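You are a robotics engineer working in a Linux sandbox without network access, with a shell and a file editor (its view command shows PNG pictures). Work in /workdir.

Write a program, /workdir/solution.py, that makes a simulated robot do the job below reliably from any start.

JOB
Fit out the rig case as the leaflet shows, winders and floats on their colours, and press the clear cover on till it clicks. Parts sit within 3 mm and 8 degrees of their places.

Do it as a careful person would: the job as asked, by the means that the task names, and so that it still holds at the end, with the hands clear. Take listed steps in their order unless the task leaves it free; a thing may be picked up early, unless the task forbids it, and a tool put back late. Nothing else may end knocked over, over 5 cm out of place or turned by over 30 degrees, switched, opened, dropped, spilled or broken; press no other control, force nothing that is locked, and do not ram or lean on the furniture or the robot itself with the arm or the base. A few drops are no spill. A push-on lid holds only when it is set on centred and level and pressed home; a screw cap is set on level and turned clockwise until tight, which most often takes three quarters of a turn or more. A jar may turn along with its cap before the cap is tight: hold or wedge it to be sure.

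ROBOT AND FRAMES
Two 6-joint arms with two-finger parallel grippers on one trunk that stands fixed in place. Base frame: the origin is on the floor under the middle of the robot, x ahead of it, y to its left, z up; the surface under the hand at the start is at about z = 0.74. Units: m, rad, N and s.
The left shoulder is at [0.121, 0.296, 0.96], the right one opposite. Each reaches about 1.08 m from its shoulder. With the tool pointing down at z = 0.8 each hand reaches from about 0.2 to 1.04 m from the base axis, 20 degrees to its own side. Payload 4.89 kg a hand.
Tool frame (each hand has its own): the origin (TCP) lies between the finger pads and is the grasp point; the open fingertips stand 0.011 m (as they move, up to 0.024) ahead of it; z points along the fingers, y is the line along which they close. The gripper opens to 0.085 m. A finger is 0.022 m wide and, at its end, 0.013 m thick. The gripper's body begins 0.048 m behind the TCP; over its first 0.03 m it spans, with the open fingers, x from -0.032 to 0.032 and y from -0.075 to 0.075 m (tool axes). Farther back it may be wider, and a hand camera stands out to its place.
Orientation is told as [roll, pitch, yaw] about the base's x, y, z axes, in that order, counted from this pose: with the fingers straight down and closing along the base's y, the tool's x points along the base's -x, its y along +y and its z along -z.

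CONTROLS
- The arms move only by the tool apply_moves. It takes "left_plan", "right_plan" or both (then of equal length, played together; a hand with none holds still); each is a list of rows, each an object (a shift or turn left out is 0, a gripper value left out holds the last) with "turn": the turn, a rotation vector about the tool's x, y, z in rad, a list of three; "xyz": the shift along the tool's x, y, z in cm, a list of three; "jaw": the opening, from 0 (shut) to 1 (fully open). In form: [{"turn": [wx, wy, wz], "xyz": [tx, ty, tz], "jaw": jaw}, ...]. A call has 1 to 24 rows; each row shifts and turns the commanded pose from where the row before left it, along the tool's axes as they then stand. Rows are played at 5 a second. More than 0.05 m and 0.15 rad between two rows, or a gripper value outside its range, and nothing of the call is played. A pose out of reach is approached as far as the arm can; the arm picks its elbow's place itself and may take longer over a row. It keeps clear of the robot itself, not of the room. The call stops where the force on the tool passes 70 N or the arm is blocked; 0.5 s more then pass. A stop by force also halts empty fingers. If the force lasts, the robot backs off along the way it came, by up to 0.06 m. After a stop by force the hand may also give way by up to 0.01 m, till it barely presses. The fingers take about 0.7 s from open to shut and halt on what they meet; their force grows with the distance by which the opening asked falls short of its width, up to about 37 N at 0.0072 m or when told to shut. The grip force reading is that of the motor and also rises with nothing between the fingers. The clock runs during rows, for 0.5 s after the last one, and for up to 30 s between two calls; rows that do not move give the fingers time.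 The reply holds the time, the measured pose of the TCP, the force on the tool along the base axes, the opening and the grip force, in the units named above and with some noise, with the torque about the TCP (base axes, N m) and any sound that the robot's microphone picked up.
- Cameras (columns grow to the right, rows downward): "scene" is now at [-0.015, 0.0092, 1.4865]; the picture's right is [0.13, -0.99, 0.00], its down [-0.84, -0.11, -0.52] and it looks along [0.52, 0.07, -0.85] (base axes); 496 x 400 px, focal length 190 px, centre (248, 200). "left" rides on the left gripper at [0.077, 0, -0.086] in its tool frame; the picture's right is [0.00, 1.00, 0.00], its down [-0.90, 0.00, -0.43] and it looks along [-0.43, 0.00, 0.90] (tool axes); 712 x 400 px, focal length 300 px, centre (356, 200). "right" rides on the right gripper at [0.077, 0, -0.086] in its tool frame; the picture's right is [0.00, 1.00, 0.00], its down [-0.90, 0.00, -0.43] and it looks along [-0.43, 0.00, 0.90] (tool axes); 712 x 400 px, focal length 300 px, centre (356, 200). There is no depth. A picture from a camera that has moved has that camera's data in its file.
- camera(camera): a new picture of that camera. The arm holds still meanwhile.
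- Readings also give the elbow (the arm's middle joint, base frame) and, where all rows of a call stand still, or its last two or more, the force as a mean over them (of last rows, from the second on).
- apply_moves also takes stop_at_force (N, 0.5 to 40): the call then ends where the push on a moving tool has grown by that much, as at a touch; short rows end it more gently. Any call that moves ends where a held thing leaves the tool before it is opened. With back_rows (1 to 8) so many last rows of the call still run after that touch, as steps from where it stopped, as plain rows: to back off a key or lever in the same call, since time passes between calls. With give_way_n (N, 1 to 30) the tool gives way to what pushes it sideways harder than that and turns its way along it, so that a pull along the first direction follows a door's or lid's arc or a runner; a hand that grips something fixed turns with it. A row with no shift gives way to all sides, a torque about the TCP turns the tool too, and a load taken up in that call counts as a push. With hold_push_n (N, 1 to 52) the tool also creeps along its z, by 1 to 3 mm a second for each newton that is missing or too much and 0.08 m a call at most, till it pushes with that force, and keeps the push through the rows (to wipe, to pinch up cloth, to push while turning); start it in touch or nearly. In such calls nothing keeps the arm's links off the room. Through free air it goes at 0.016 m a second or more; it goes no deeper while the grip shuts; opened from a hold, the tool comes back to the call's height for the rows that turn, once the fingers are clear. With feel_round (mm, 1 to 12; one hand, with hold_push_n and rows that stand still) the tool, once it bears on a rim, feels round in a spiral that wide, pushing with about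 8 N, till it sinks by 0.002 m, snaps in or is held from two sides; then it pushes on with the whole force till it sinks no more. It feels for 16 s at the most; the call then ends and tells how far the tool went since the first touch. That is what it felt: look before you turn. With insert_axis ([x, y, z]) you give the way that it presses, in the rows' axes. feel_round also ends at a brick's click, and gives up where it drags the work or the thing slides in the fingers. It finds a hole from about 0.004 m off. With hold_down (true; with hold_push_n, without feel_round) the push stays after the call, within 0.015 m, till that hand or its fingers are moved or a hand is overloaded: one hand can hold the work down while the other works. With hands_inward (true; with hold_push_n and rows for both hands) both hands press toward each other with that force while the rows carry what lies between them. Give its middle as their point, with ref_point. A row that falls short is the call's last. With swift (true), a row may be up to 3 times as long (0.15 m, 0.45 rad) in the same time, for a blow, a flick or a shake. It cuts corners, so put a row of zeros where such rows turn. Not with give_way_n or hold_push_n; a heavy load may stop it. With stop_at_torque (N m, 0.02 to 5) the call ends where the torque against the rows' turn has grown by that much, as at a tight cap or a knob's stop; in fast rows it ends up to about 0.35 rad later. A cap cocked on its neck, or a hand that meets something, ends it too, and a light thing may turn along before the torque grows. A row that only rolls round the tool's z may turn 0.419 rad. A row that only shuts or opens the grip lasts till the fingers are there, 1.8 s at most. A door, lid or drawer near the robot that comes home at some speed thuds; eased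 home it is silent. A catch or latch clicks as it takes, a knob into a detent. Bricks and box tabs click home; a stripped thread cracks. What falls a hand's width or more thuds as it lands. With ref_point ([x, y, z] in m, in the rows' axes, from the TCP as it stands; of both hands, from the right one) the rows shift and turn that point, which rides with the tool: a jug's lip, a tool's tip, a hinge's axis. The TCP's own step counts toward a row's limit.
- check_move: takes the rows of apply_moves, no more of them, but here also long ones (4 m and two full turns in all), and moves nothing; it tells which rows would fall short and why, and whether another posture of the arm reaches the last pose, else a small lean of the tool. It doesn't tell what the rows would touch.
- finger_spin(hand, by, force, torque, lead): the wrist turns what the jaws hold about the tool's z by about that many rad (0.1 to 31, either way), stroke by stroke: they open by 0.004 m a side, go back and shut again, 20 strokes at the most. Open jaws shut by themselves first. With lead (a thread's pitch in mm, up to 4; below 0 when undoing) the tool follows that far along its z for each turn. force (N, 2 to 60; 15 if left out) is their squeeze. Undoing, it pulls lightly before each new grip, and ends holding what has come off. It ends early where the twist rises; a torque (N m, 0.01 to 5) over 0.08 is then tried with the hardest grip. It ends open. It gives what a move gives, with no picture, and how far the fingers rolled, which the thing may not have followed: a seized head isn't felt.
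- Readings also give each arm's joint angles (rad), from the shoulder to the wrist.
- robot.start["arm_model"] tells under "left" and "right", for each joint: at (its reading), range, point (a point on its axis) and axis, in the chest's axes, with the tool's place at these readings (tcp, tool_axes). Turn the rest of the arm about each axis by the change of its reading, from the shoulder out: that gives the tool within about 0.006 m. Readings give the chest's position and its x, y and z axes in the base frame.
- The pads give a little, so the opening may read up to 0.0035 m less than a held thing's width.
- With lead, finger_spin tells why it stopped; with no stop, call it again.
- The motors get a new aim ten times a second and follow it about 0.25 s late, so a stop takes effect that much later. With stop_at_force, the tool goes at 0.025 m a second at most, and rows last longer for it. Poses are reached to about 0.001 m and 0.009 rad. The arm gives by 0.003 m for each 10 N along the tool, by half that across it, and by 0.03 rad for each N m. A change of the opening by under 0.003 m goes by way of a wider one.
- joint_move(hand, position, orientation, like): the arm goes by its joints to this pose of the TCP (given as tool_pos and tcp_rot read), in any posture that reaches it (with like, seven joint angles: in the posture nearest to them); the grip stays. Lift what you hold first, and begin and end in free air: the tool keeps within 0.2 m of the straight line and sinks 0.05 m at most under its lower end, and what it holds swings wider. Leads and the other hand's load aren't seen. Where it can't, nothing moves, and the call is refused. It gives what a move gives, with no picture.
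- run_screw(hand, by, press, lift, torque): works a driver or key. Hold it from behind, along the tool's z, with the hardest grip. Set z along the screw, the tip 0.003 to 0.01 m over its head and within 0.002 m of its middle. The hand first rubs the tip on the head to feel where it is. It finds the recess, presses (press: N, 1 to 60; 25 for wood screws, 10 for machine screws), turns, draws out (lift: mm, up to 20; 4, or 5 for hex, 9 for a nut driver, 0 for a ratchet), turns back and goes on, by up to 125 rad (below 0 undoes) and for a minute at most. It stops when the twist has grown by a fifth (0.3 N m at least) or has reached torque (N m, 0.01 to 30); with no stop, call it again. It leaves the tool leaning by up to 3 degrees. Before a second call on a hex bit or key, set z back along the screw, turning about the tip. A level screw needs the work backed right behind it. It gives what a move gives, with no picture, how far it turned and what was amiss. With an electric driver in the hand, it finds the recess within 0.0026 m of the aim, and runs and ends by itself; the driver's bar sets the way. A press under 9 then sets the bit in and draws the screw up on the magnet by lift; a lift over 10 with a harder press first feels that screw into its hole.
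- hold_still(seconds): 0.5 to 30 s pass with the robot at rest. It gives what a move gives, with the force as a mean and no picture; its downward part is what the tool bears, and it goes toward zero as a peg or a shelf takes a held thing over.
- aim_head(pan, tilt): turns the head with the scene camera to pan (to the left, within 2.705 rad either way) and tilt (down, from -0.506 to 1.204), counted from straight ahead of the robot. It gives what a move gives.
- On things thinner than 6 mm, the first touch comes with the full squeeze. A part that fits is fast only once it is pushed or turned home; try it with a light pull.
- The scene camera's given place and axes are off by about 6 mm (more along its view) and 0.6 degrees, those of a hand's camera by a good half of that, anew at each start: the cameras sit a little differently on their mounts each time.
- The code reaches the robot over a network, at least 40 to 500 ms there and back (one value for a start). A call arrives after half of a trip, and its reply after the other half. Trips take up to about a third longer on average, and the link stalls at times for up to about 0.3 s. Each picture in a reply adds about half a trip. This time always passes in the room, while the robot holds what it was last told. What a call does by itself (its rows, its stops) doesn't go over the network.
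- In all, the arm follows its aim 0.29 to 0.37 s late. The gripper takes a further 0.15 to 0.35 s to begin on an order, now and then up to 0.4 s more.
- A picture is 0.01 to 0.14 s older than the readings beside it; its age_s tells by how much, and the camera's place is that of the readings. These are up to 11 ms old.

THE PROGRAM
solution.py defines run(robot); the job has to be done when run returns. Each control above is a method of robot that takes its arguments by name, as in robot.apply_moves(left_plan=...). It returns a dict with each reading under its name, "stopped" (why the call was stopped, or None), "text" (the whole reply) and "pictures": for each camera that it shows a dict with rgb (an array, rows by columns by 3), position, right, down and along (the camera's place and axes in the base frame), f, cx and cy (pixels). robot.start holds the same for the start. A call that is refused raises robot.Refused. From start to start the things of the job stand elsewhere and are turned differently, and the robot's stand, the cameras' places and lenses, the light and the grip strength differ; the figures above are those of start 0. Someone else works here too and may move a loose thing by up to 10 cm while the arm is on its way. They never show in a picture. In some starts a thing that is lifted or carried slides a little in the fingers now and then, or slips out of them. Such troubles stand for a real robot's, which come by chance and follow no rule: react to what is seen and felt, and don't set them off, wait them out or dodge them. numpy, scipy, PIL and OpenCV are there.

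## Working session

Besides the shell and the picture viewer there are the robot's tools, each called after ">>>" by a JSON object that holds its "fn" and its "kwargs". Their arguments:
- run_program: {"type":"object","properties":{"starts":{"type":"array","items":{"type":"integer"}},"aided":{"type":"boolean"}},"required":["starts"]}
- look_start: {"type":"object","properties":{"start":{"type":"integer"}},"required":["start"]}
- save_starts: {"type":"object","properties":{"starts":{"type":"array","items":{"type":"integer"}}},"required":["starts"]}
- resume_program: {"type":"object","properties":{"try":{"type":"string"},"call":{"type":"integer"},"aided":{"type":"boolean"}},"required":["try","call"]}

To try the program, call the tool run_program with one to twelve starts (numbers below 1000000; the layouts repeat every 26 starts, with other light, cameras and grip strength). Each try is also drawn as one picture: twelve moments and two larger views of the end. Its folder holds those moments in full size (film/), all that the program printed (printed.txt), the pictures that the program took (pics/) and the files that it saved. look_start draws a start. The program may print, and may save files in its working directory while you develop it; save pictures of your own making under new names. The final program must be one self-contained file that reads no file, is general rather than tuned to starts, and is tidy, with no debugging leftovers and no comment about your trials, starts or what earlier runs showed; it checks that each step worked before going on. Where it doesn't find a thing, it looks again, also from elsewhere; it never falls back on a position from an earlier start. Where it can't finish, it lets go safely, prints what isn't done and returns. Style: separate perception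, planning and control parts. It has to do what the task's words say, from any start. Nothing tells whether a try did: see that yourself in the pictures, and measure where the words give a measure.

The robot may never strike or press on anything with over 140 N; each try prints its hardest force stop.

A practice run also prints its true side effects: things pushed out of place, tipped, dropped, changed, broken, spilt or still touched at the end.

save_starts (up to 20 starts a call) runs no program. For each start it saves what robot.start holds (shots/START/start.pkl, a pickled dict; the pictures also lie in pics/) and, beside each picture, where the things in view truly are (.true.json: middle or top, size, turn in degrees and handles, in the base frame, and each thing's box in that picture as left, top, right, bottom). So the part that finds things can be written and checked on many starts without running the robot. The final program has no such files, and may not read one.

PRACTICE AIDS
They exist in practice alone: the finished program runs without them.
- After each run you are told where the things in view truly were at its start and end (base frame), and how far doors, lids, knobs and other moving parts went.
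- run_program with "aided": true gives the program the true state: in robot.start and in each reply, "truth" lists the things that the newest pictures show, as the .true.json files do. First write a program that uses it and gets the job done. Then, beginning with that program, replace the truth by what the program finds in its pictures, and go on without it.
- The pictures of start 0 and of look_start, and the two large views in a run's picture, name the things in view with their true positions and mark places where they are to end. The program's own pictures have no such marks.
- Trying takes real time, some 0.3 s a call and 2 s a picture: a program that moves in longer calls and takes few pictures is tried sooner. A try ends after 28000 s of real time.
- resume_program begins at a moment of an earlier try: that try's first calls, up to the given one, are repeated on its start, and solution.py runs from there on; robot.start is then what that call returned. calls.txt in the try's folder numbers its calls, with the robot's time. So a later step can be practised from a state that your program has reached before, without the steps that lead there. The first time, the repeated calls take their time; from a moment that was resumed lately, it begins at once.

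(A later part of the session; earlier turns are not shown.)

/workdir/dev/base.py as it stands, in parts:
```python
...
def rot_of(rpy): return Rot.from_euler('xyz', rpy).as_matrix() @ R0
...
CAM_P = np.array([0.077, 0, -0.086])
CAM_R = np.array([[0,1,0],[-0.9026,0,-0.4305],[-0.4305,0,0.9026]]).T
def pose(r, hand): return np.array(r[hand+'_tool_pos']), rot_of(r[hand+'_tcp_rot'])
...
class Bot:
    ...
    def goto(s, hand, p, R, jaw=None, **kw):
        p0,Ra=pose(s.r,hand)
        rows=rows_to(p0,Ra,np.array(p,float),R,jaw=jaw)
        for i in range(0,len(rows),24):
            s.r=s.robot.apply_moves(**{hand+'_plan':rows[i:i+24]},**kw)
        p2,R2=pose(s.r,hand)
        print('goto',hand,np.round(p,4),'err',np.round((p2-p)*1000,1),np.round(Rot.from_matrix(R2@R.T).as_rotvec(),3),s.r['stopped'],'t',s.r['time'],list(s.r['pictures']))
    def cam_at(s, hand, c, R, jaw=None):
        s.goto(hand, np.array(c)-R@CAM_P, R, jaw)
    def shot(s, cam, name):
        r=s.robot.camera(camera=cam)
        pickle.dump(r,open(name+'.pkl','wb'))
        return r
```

View /workdir/pics/scenes0.png

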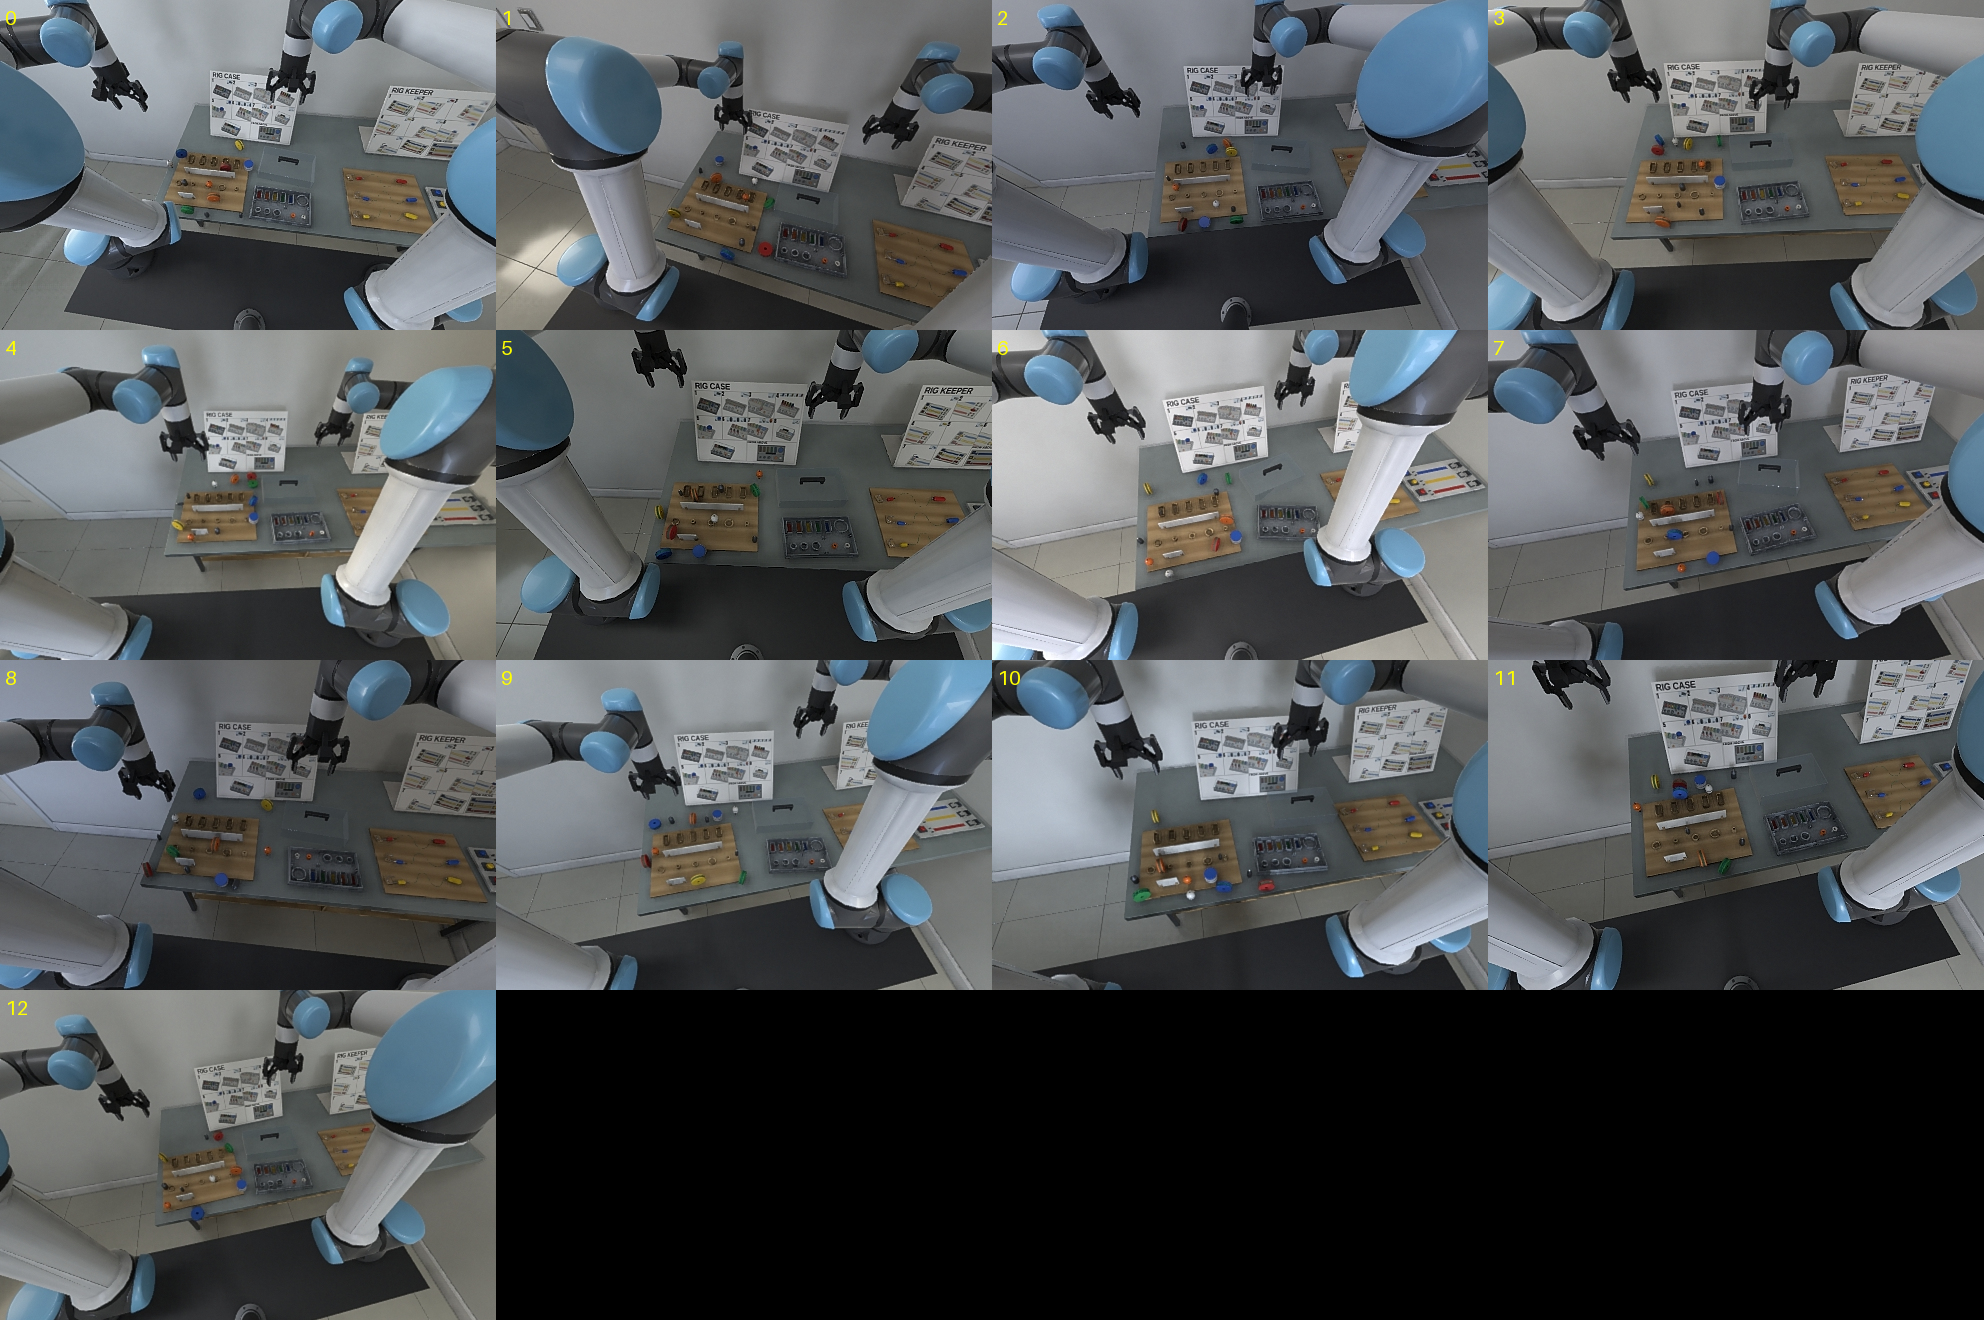

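View /workdir/pics/scenes1.png

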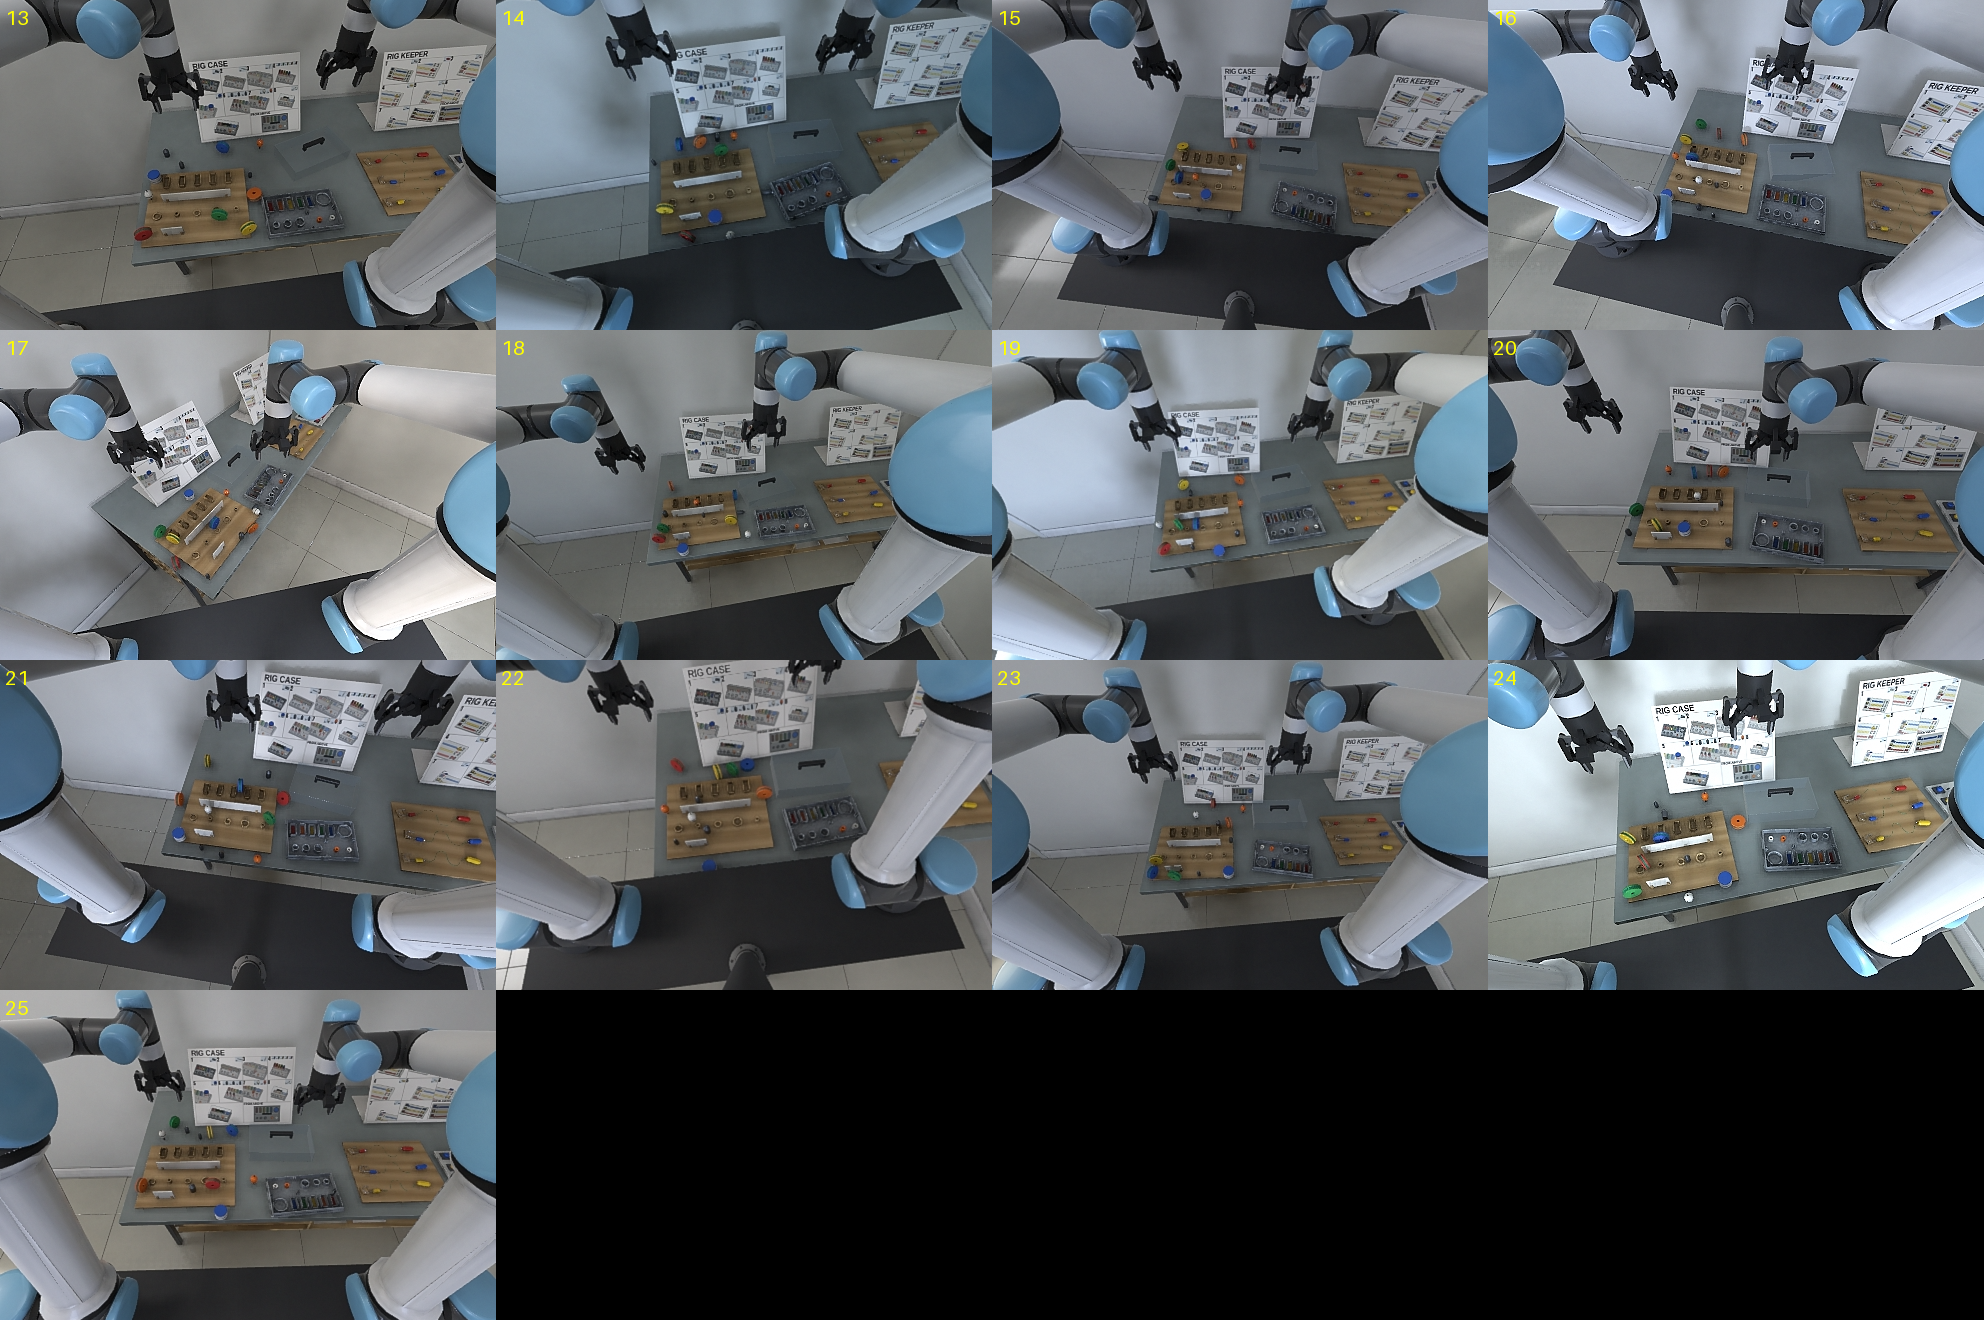

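```bash
cd /workdir; cat >> dev/base.py <<'E'
def look_R(direction, down_hint):
    a=np.array(direction,float); a/=np.linalg.norm(a)
    d=np.array(down_hint,float); d-=a*(d@a); d/=np.linalg.norm(d)
    r=np.cross(d,a)
    return np.c_[r,d,a]@CAM_R.T
def Rz(a): return Rot.from_euler('z',a).as_matrix()
E
cat dev/base.py > solution.py; cat >> solution.py <<'E'
def run(robot):
    b=Bot(robot)
    c=np.array([0.328,-0.082,0.76])
    b.goto('right',[0.4,-0.1,1.0],rot_of([0,0,0]))
    k=0
    for yaw,pitch,h,off in [(0,0.44,0.2,0.03),(0,0.1,0.18,0.04),(1.2,0.2,0.22,0.04),(1.57,0.44,0.2,0.03),(0,0.44,0.25,0.0),(-1.57,0.44,0.2,0.03),(-1.57,0.0,0.2,0.04),(-2.6,0.1,0.2,0.04),(-3.14,0.3,0.17,0.05),(-1.0,-0.3,0.22,0.03)]:
        R=Rz(yaw)@rot_of([0,pitch,0])
        Cw=R@CAM_R
        cp=c-Cw[:,2]*h+Cw[:,1]*off
        b.cam_at('right',cp,R); b.shot('right',f'case{k}'); k+=1
    b.goto('right',[0.4,-0.1,1.0],rot_of([0,0,0]))
    c=np.array([0.52,-0.098,0.80]); k=0
    for yaw,pitch,h,off in [(0,0.44,0.2,0.04),(0,-0.1,0.2,0.04),(0,-0.55,0.25,0.04),(1.4,-0.3,0.25,0.04)]:
        R=Rz(yaw)@rot_of([0,pitch,0])
        Cw=R@CAM_R
        cp=c-Cw[:,2]*h+Cw[:,1]*off
        b.cam_at('right',cp,R); b.shot('right',f'cover{k}'); k+=1
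    # small corrections
    tgt=np.array([0.45,-0.08,1.0]); R=rot_of([0,0,np.pi/2])
    for i in range(4): b.goto('right',tgt,R)
    for d in ([0,0,0.0],[0.03,0,0],[0.03,0,0],[0.03,0,0],[0,0.05,0],[0,0.05,0],[0,0,0.05],[0,0,0.05],[-0.05,0,0],[-0.05,0,0],[0,0,0]):
        b.r=robot.apply_moves(right_plan=[{'xyz':d}]); print(d,b.r['right_tool_pos'],b.r['right_tcp_rot'],b.r['time'])
    # gripper views
    b.goto('left',[0.45,0.35,1.05],rot_of([0,0,-np.pi/2]))
    RL=look_R([0,-1,-0.25],[0,0,1])
    b.cam_at('left',[0.45,0.20,1.10],RL)
    for j in (1,0.5,0.25,0):
        b.r=robot.apply_moves(right_plan=[{'jaw':j}]); print(j,b.r['right_gripper_width'],b.r['time'],b.r['right_gripper_force'])
        b.shot('left',f'grip{int(j*100)}'); b.shot('right',f'own{int(j*100)}')
        pickle.dump(b.r,open(f'gripread{int(j*100)}.pk','wb'))
    b.goto('right',tgt,rot_of([0,0,0]),jaw=0.5)
    b.shot('left','gripside'); pickle.dump(b.r,open(f'gripreadside.pk','wb'))
E
cat > dev/up.py <<'E'
import pickle,glob,sys
from PIL import Image
for f in glob.glob(sys.argv[1]+'/*.pkl'):
    r=pickle.load(open(f,'rb'))
    for c,p in r['pictures'].items():
        im=Image.fromarray(p['rgb'])
        if c!='scene': im=im.rotate(180)
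        im.resize((im.width*2,im.height*2),Image.LANCZOS).save(f[:-4]+'.png')
E
cat > dev/mont.py <<'E'
import sys
from PIL import Image, ImageDraw
out,cols,w=sys.argv[1],int(sys.argv[2]),int(sys.argv[3]); fs=sys.argv[4:]
ims=[Image.open(f).convert('RGB') for f in fs]
h=int(ims[0].height*w/ims[0].width)
W=Image.new('RGB',(cols*w,-(-len(ims)//cols)*h))
for i,(f,im) in enumerate(zip(fs,ims)):
    im=im.resize((w,h),Image.LANCZOS); ImageDraw.Draw(im).text((3,3),f.split('/')[-1][:-4],fill='yellow',font_size=13)
    W.paste(im,(i%cols*w,i//cols*h))
W.save(out)
E
```

```text
(no output)
```

>>> {"fn": "run_program", "kwargs": {"starts": [0], "aided": true}}

```text
start 0: the program ran to its end; ended at 78 s after 61 calls; force stops 0; side effects: none; picture: runs/005_start0/film.png
truly, at the start (base frame, m): rig case middle [0.328, -0.082, 0.752], turned -92.0 degrees; long divider middle [0.44, 0.245, 0.77], turned -90.0 degrees; short divider middle [0.315, 0.315, 0.77], turned -90.0 degrees; red rig winder middle [0.474, 0.18, 0.775], turned -166.0 degrees; orange rig winder middle [0.318, 0.199, 0.775], turned -172.0 degrees; yellow rig winder middle [0.624, 0.138, 0.766], turned 136.0 degrees; green rig winder middle [0.253, 0.295, 0.766], turned -179.0 degrees; blue rig winder middle [0.527, 0.404, 0.775], turned 24.0 degrees; spare hook tub middle [0.504, 0.077, 0.766], turned 20.0 degrees; large sinker middle [0.377, 0.344, 0.771], turned 43.0 degrees; orange float middle [0.376, 0.231, 0.776], turned 179.0 degrees; white float middle [0.465, 0.44, 0.767], turned 144.0 degrees; clear cover middle [0.52, -0.098, 0.782], turned -97.0 degrees; case leaflet middle [0.778, 0.092, 0.873], turned -93.0 degrees; case parts board middle [0.42, 0.245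, 0.753], turned -90.0 degrees
truly, at the end (base frame, m): rig case middle [0.328, -0.082, 0.752], turned -92.0 degrees; long divider middle [0.44, 0.245, 0.77], turned -90.0 degrees; short divider middle [0.315, 0.315, 0.77], turned -90.0 degrees; red rig winder middle [0.474, 0.18, 0.775], turned -166.0 degrees; orange rig winder middle [0.318, 0.199, 0.775], turned -172.0 degrees; yellow rig winder middle [0.624, 0.138, 0.766], turned 136.0 degrees; green rig winder middle [0.253, 0.295, 0.766], turned -179.0 degrees; blue rig winder middle [0.527, 0.404, 0.775], turned 24.0 degrees; spare hook tub middle [0.504, 0.077, 0.766], turned 20.0 degrees; large sinker middle [0.377, 0.344, 0.771], turned 43.0 degrees; orange float middle [0.376, 0.231, 0.776], turned 179.0 degrees; white float middle [0.465, 0.44, 0.767], turned 144.0 degrees; clear cover middle [0.52, -0.098, 0.782], turned -97.0 degrees; case parts board middle [0.42, 0.245, 0.753], turned -90.0 degrees; case leaflet middle [0.778, 0.092, 0.873], turned -93.0 degrees; red beaded hook middle [0.509, -0.412, 0.756], turned -76.0 degrees
2    0.8495] err [-0.1 -0.1  0.4] [ 0.004 -0.003 -0.002] None t 10.8 []
goto right [ 0.3598 -0.082   0.8994] err [0.2 0.1 0.1] [-0.002  0.002 -0.003] None t 14.5 []
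goto right [ 0.328  -0.144   0.8495] err [0.7 0.2 0.7] [ 0.002 -0.002  0.   ] None t 18.3 []
goto right [ 0.328  -0.109   0.8717] err [-1.2  0.2 -0.1] [ 0.002  0.002 -0.001] None t 20.4 []
goto right [ 0.2954 -0.1016  0.8685] err [ 4.  -1.5 -0.2] [-0.012  0.005  0.115] None t 23.4 []
goto right [ 0.2549 -0.0821  0.8305] err [ 44.7 -21.7  37.2] [-0.074  0.202  0.655] None t 24.9 []
goto right [ 0.3128 -0.0583  0.8827] err [-0.4 -0.8  0. ] [ 0.001 -0.002 -0.001] None t 28.5 []
goto right [ 0.4 -0.1  1. ] err [0.2 0.1 0.6] [0.007 0.    0.   ] None t 31.4 []
goto right [ 0.592  -0.098   0.8896] err [ 1.  -0.2 -0.8] [-0.006  0.003 -0.006] None t 33.4 []
goto right [ 0.5357 -0.098   0.9139] err [-1.2 -0.6  0.3] [ 0.002 -0.001  0.002] None t 35.5 []
goto right [ 0.4427 -0.098   0.9366] err [ 0.2 -0.4 -1.1] [0.002 0.    0.003] None t 37.7 []
goto right [ 0.513  -0.1385  0.9515] err [-0.1  0.1  0.5] [-0.004 -0.004  0.001] None t 41.2 []
goto right [ 0.45 -0.08  1.  ] err [ 0.3 -1.2  0.8] [0.001 0.    0.   ] None t 43.1 []
goto right [ 0.45 -0.08  1.  ] err [ 0.   0.2 -0.3] [-0.     0.002  0.   ] None t 44.2 []
goto right [ 0.45 -0.08  1.  ] err [ 0.   0.2 -0.2] [-0.     0.002  0.   ] None t 45.4 []
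goto right [ 0.45 -0.08  1.  ] err [ 0.   0.2 -0.2] [-0.     0.002  0.   ] None t 46.5 []
[0, 0, 0.0] [0.45, -0.0798, 0.9998] [0.002, 0.0, 1.571] 47.6
[0.03, 0, 0] [0.45, -0.0798, 0.9998] [0.002, 0.0, 1.571] 48.8
[0.03, 0, 0] [0.45, -0.0798, 0.9998] [0.002, 0.0, 1.571] 49.9
[0.03, 0, 0] [0.4501, -0.0806, 1.0005] [0.002, 0.0, 1.571] 51.1
[0, 0.05, 0] [0.4502, -0.0805, 1.0003] [0.002, 0.0, 1.571] 52.2
[0, 0.05, 0] [0.449, -0.0806, 1.0003] [0.002, 0.0, 1.571] 53.3
[0, 0, 0.05] [0.4491, -0.0806, 1.0002] [0.002, 0.0, 1.571] 54.5
[0, 0, 0.05] [0.4489, -0.0805, 0.9993] [0.002, 0.0, 1.571] 55.6
[-0.05, 0, 0] [0.4491, -0.0797, 0.9995] [0.002, 0.0, 1.571] 56.8
[-0.05, 0, 0] [0.449, -0.0797, 0.9995] [0.002, 0.0, 1.571] 57.9
[0, 0, 0] [0.449, -0.0797, 0.9995] [0.002, 0.0, 1.571] 59.0
goto left [0.45 0.35 1.05] err [-0.3 -0.1 -0.2] [ 0.004  0.005 -0.   ] None t 62.4 []
goto left [0.45   0.0847 1.1046] err [-0.3 -0.9  1.2] [-0.    -0.003  0.001] None t 64.7 []
1 0.0852 65.8 0.0
0.5 0.0434 68.5 0.0
0.25 0.0212 71.0 0.0
0 0.0 73.4 28.2
goto right [ 0.45 -0.08  1.  ] err [ 0.4  0.4 -0.5] [-0.003 -0.002 -0.003] None t 77.4 []
```

```bash
cd /workdir; python3 dev/up.py runs/005_start0; cd runs/005_start0; head -8 printed.txt; python3 ../../dev/mont.py m1.png 2 900 cover?.png;  python3 ../../dev/mont.py m2.png 2 900 grip100.png grip50.png grip0.png gripside.png own25.png own0.png; python3 ../../dev/mont.py m3.png 3 660 case[0-79].png
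```

```text
goto right [ 0.4 -0.1  1. ] err [-0.8 -0.7  0.7] [ 0.002 -0.004  0.   ] None t 1.9 []
goto right [ 0.39   -0.082   0.8495] err [-0.6  0.4 -1. ] [-0.     0.     0.004] None t 3.6 []
goto right [ 0.3728 -0.082   0.8497] err [ 0.5 -0.1  0.1] [-0.003  0.003 -0.006] None t 5.5 []
goto right [ 0.3439 -0.0412  0.8836] err [ 0.3  0.1 -0.1] [-0.003  0.003  0.004] None t 8.7 []
goto right [ 0.328  -0.02    0.8495] err [-0.1 -0.1  0.4] [ 0.004 -0.003 -0.002] None t 10.8 []
goto right [ 0.3598 -0.082   0.8994] err [0.2 0.1 0.1] [-0.002  0.002 -0.003] None t 14.5 []
goto right [ 0.328  -0.144   0.8495] err [0.7 0.2 0.7] [ 0.002 -0.002  0.   ] None t 18.3 []
goto right [ 0.328  -0.109   0.8717] err [-1.2  0.2 -0.1] [ 0.002  0.002 -0.001] None t 20.4 []
```

View /workdir/runs/005_start0/m1.png

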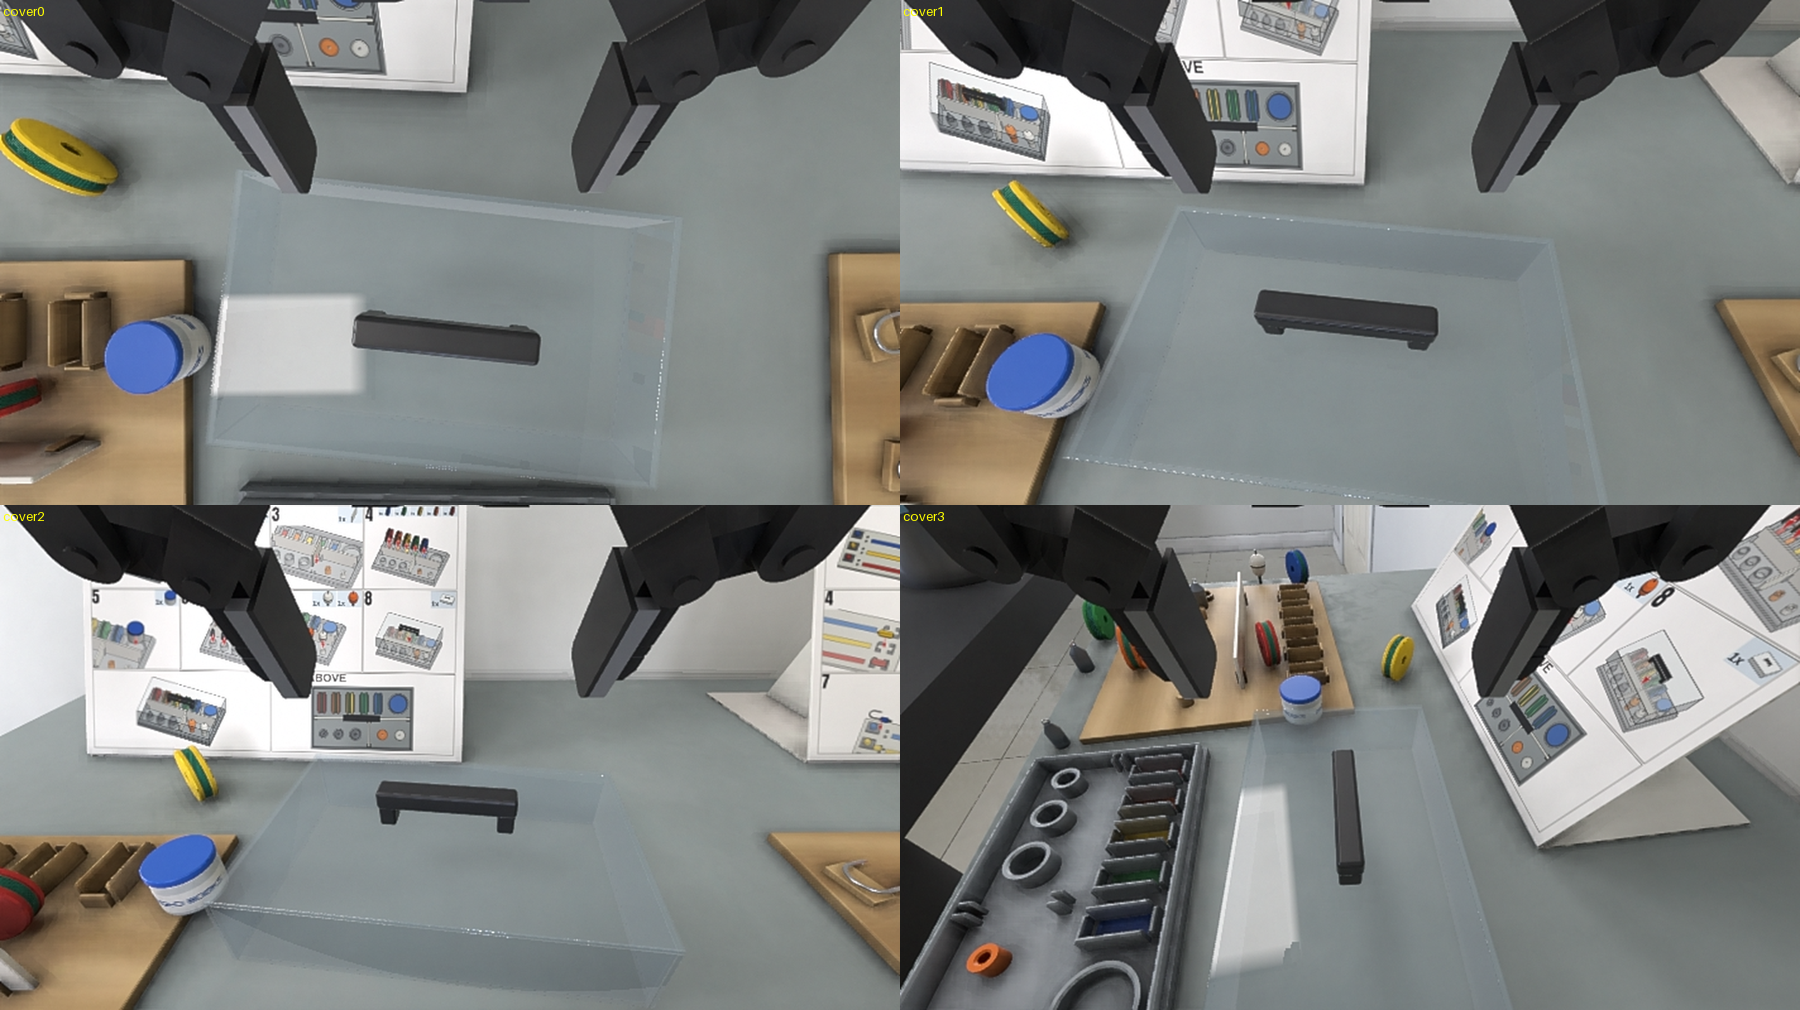

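View /workdir/runs/005_start0/m2.png

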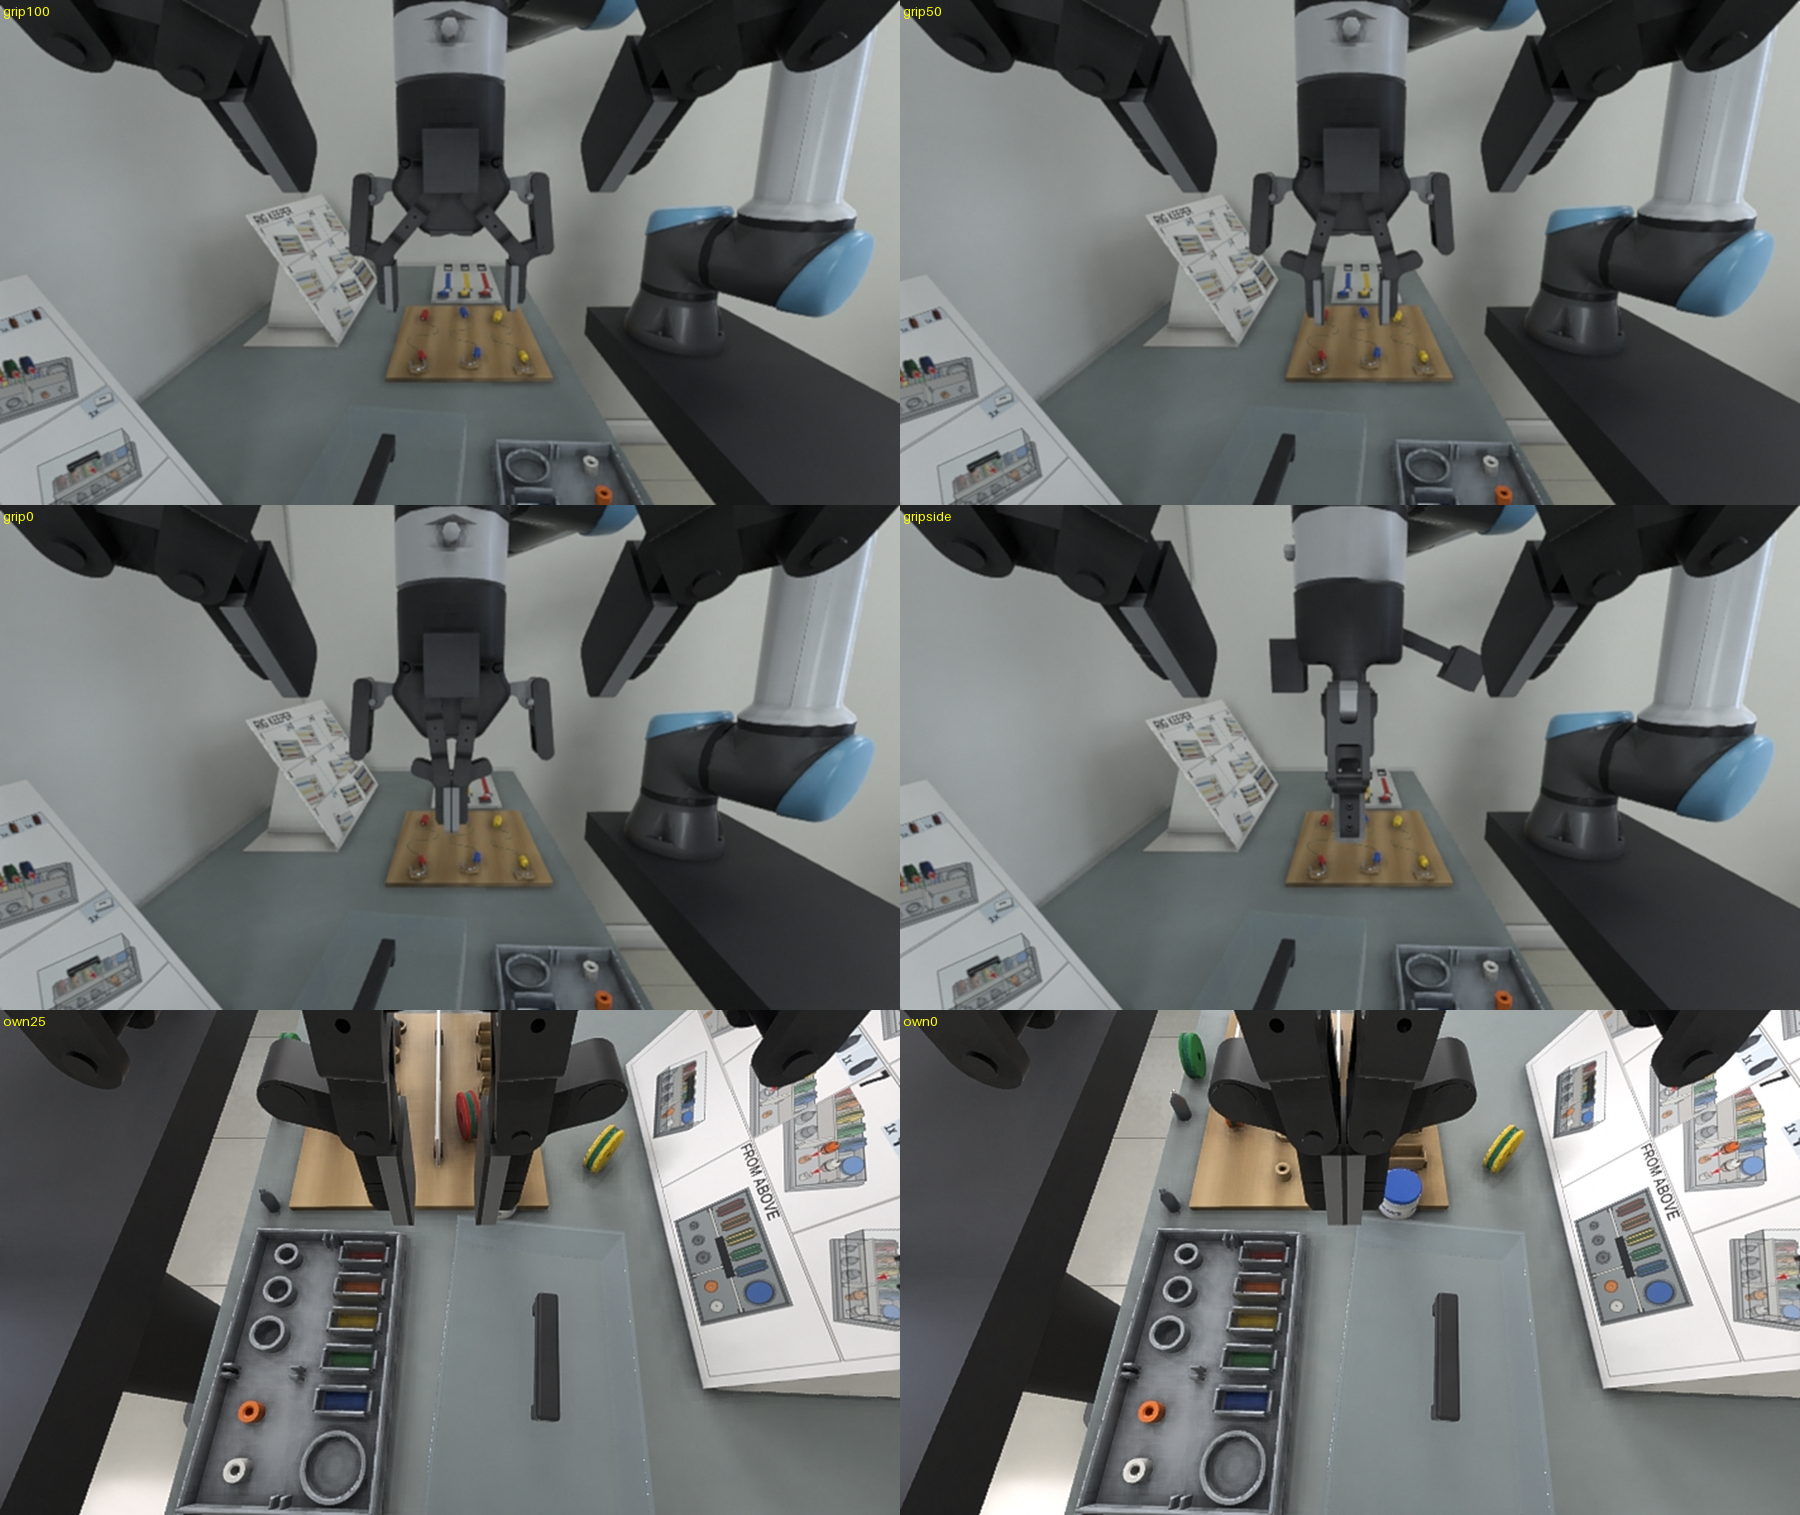

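View /workdir/runs/005_start0/m3.png

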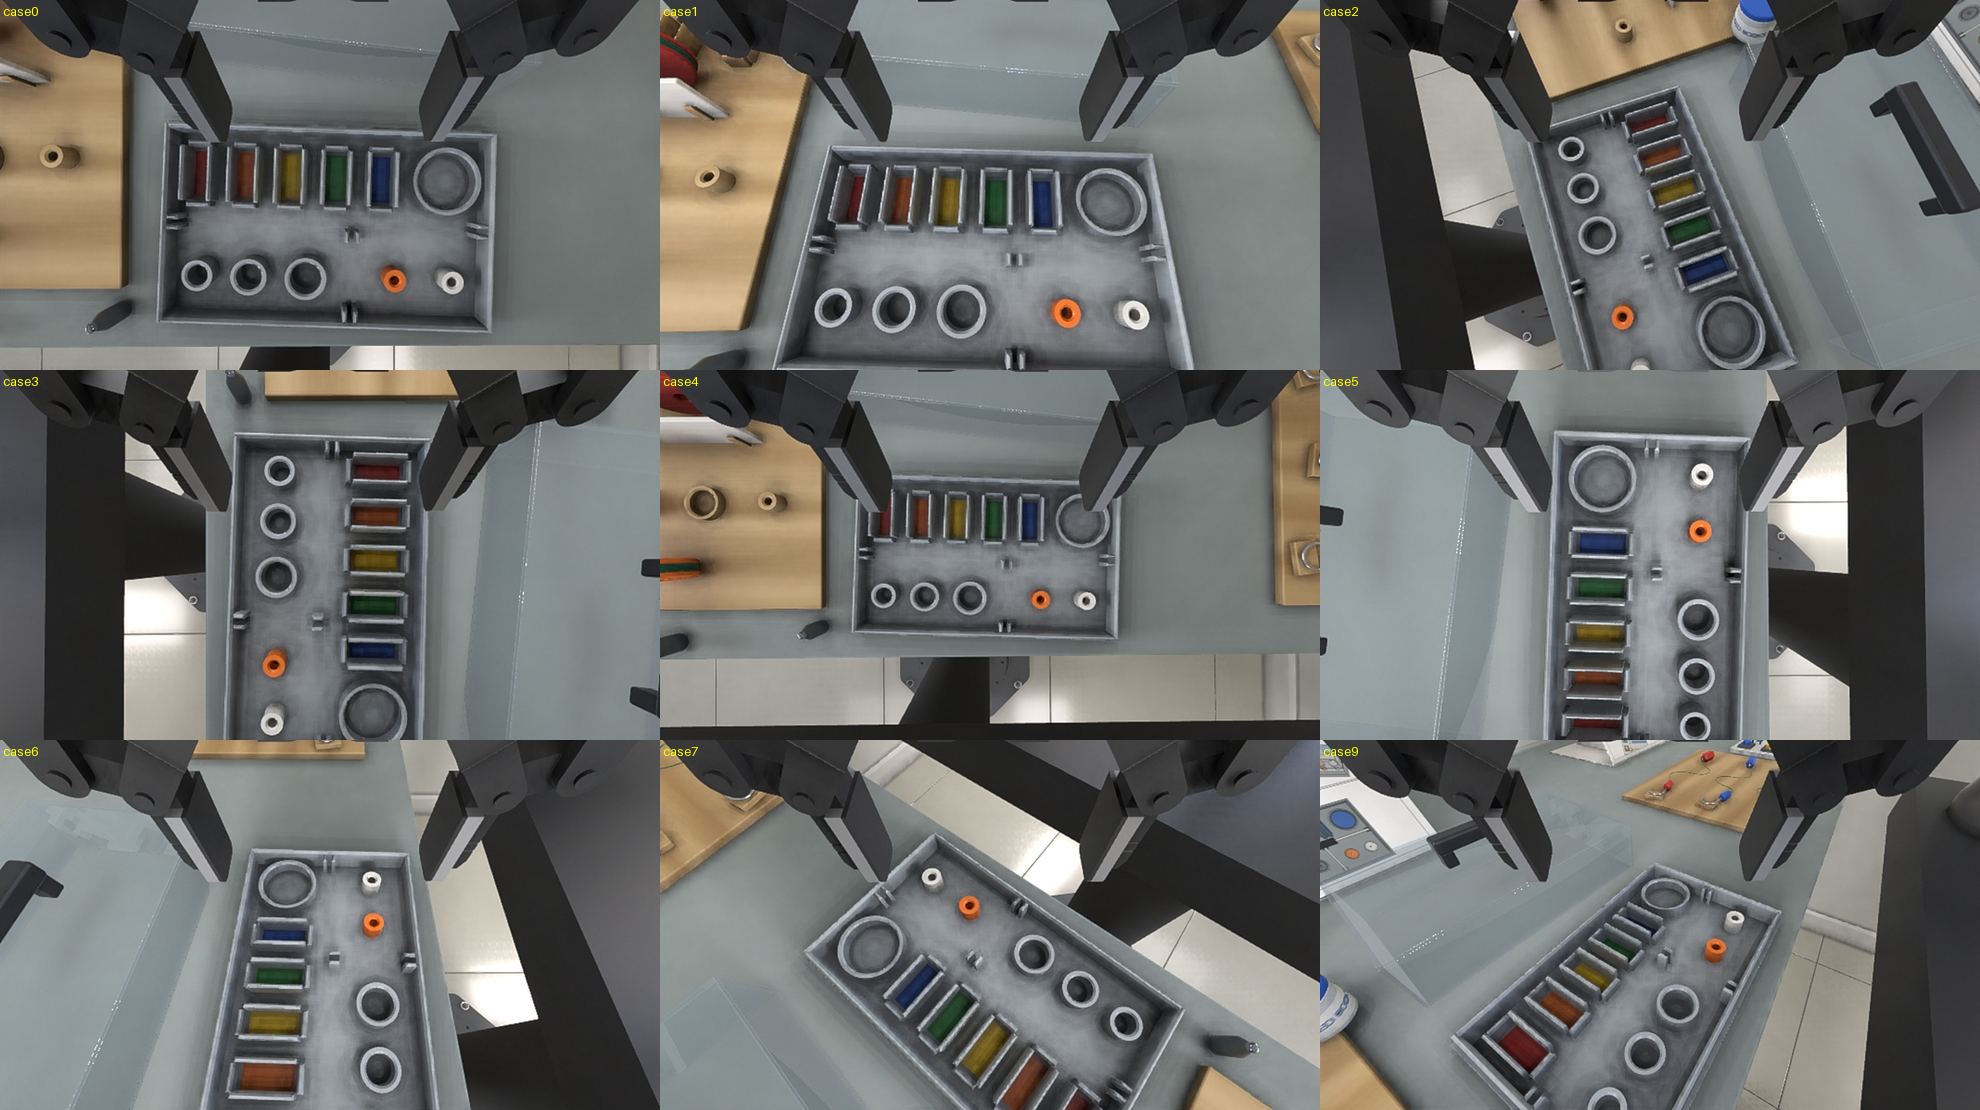

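```bash
cd /workdir; cat > dev/t1.py <<'E'
import sys; sys.path.insert(0,'dev')
from base import *
np.set_printoptions(precision=2,suppress=True)
for s in range(12):
    d=pickle.load(open(f'shots/{s}/start.pkl','rb'))
    o=[]
    for h in('left','right'):
        p,R=pose(d,h); pic=d['pictures'][h]
        C=np.c_[pic['right'],pic['down'],pic['along']]
        o+=[(R.T@(pic['position']-p)-CAM_P)*1000, Rot.from_matrix(CAM_R.T@R.T@C).as_rotvec()*1000]
    print(s,*o)
for n in ['100','50','25','0','side']:
    d=pickle.load(open(f'runs/005_start0/gripread{n}.pk','rb'))
    for h,f in(('left','grip'),('right','own')):
        try: pic=pickle.load(open(f'runs/005_start0/{f}{n}.pkl','rb'))['pictures'][h]
        except: continue
        p,R=pose(d,h)
        C=np.c_[pic['right'],pic['down'],pic['along']]
        print(n,h,(R.T@(pic['position']-p)-CAM_P)*1000, Rot.from_matrix(CAM_R.T@R.T@C).as_rotvec()*1000,pic['age_s'])
r=pickle.load(open('runs/005_start0/case0.pkl','rb')); print(r['truth'][0] if isinstance(r['truth'],list) else r['truth'], r['taken'])
E
python3 dev/t1.py
```

```text
0 [-0.5 -0.7 -0.1] [ 0.22  0.66 -0.86] [ 0.5 -0.5  0.2] [-0.45  0.56 -1.3 ]
1 [-0.1 -0.6 -0.3] [ 0.22  0.79 -1.19] [0.6 0.5 0.2] [ 0.22  1.08 -0.81]
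2 [ 0.2  0.3 -0.2] [-0.22 -0.98 -1.43] [-0.3   0.35 -0.2 ] [ 0.31 -1.37  0.53]
3 [-0.4 -0.4 -0.2] [ 0.85  1.88 -0.68] [ 0.4 -0.6  0. ] [ 0.58  2.05 -0.47]
4 [ 0.3  0.4 -0.1] [ 0.36 -0.98 -1.01] [-0.7  0.5  0.2] [ 0.31 -0.97 -0.32]
5 [-0.5 -0.3 -0. ] [1.66 0.01 1.58] [ 0.  -0.6  0.1] [ 1.66 -0.12  1.7 ]
6 [-0.2 -0.3 -0. ] [ 0.67 -1.01  0.51] [ 0.8 -0.1 -0. ] [ 1.03 -0.81  1.23]
7 [-0.3  0.2  0.1] [ 0.67 -1.12  1.26] [-0.6 -0.6  0.4] [ 0.76 -1.22  1.19]
8 [ 0.1 -0.5 -0.4] [ 0.45 -0.4  -1.72] [0.6  0.37 0.1 ] [-0.8  -1.03 -1.74]
9 [-1.1  0.  -0.2] [ 0.22  0.9  -1.9 ] [ 0.3 -0.8  0.1] [-0.09  1.3  -1.81]
10 [-0.4 -0.3 -0.3] [ 1.79  1.18 -0.11] [ 0.4 -0.5 -0.1] [2.1  1.09 0.08]
11 [-0.6 -0.1 -0.1] [ 0.36 -1.24  1.08] [ 0.  -0.5 -0.1] [ 0.67 -1.17  1.21]
100 left [-0.37  0.33  0.24] [-0.08  0.97 -0.68] 0.021
100 right [0.2  0.99 0.1 ] [-0.58  0.13 -1.48] 0.047
50 left [-0.37  0.43  0.24] [-0.03  0.97 -0.68] 0.047
50 right [0.2  0.94 0.2 ] [-0.85 -0.03 -1.18] 0.04
25 left [-0.44  0.43  0.18] [-0.03  0.97 -0.68] 0.049
25 right [0.1  0.94 0.1 ] [-0.85 -0.03 -1.18] 0.036
0 left [-0.44  0.43  0.18] [-0.03  0.97 -0.68] 0.021
0 right [0.2  0.94 0.2 ] [-0.76 -0.03 -1.18] 0.037
side left [-0.37  0.43  0.24] [-0.03  0.98 -0.63] 0.043
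{'name': 'rig case', 'centre': [0.328, -0.082, 0.752], 'size': [0.247, 0.151, 0.024], 'yaw': -92.0, 'tilt': 0, 'foot_top_z': [0.74, 0.764]} 
```

```bash
cd /workdir; python3 - <<'E'
import re
s=open('dev/base.py').read()
s=s.replace("""        pickle.dump(r,open(name+'.pkl','wb'))
""","""        r['read']={k:v for k,v in s.r.items() if k not in('pictures','truth','text')}
        pickle.dump(r,open(name+'.pkl','wb'))
""")
open('dev/base.py','w').write(s)
E
cat dev/base.py > solution.py; cat >> solution.py <<'E'
def run(robot):
    b=Bot(robot)
    T={t['name']:t for t in robot.start['truth']}
    c=np.array(T['rig case']['centre'])+[0,0,0.008]
    b.goto('right',[0.4,-0.1,1.0],rot_of([0,0,0]))
    for hand,sg in(('right',1),('left',-1)):
        k=0
        if hand=='left':
            b.goto('right',[0.4,-0.1,1.0],rot_of([0,0,0]))
            b.goto('right',[0.45,-0.6,1.05],rot_of([0,0,0]))
            b.goto('left',[0.4,-0.1,1.0],rot_of([0,0,0]))
        for yaw,pitch,h,off,dy in [(0,0.44,0.2,0.03,0),(0,0.1,0.18,0.04,0),(0,0.3,0.16,0.05,0.06),(0,0.3,0.16,0.05,-0.06),(1.2,0.2,0.22,0.04,0),(1.57,0.44,0.2,0.03,0),(2.3,0.2,0.2,0.03,0),(3.0,0.1,0.2,0.04,0),(1.57,-0.2,0.25,0.04,0),(0,0.44,0.25,0.0,0),(0,0.44,0.4,0.0,0),(-1.57,0.44,0.2,0.03,0),(-1.57,0.0,0.2,0.04,0),(-1.0,-0.3,0.22,0.03,0)]:
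            R=Rz(sg*yaw)@rot_of([0,pitch,0])
            Cw=R@CAM_R
            cp=c-Cw[:,2]*h+Cw[:,1]*off+[0,dy,0]
            b.cam_at(hand,cp,R); b.shot(hand,f'{hand}{k:02d}'); k+=1
E
```

```text
(no output)
```

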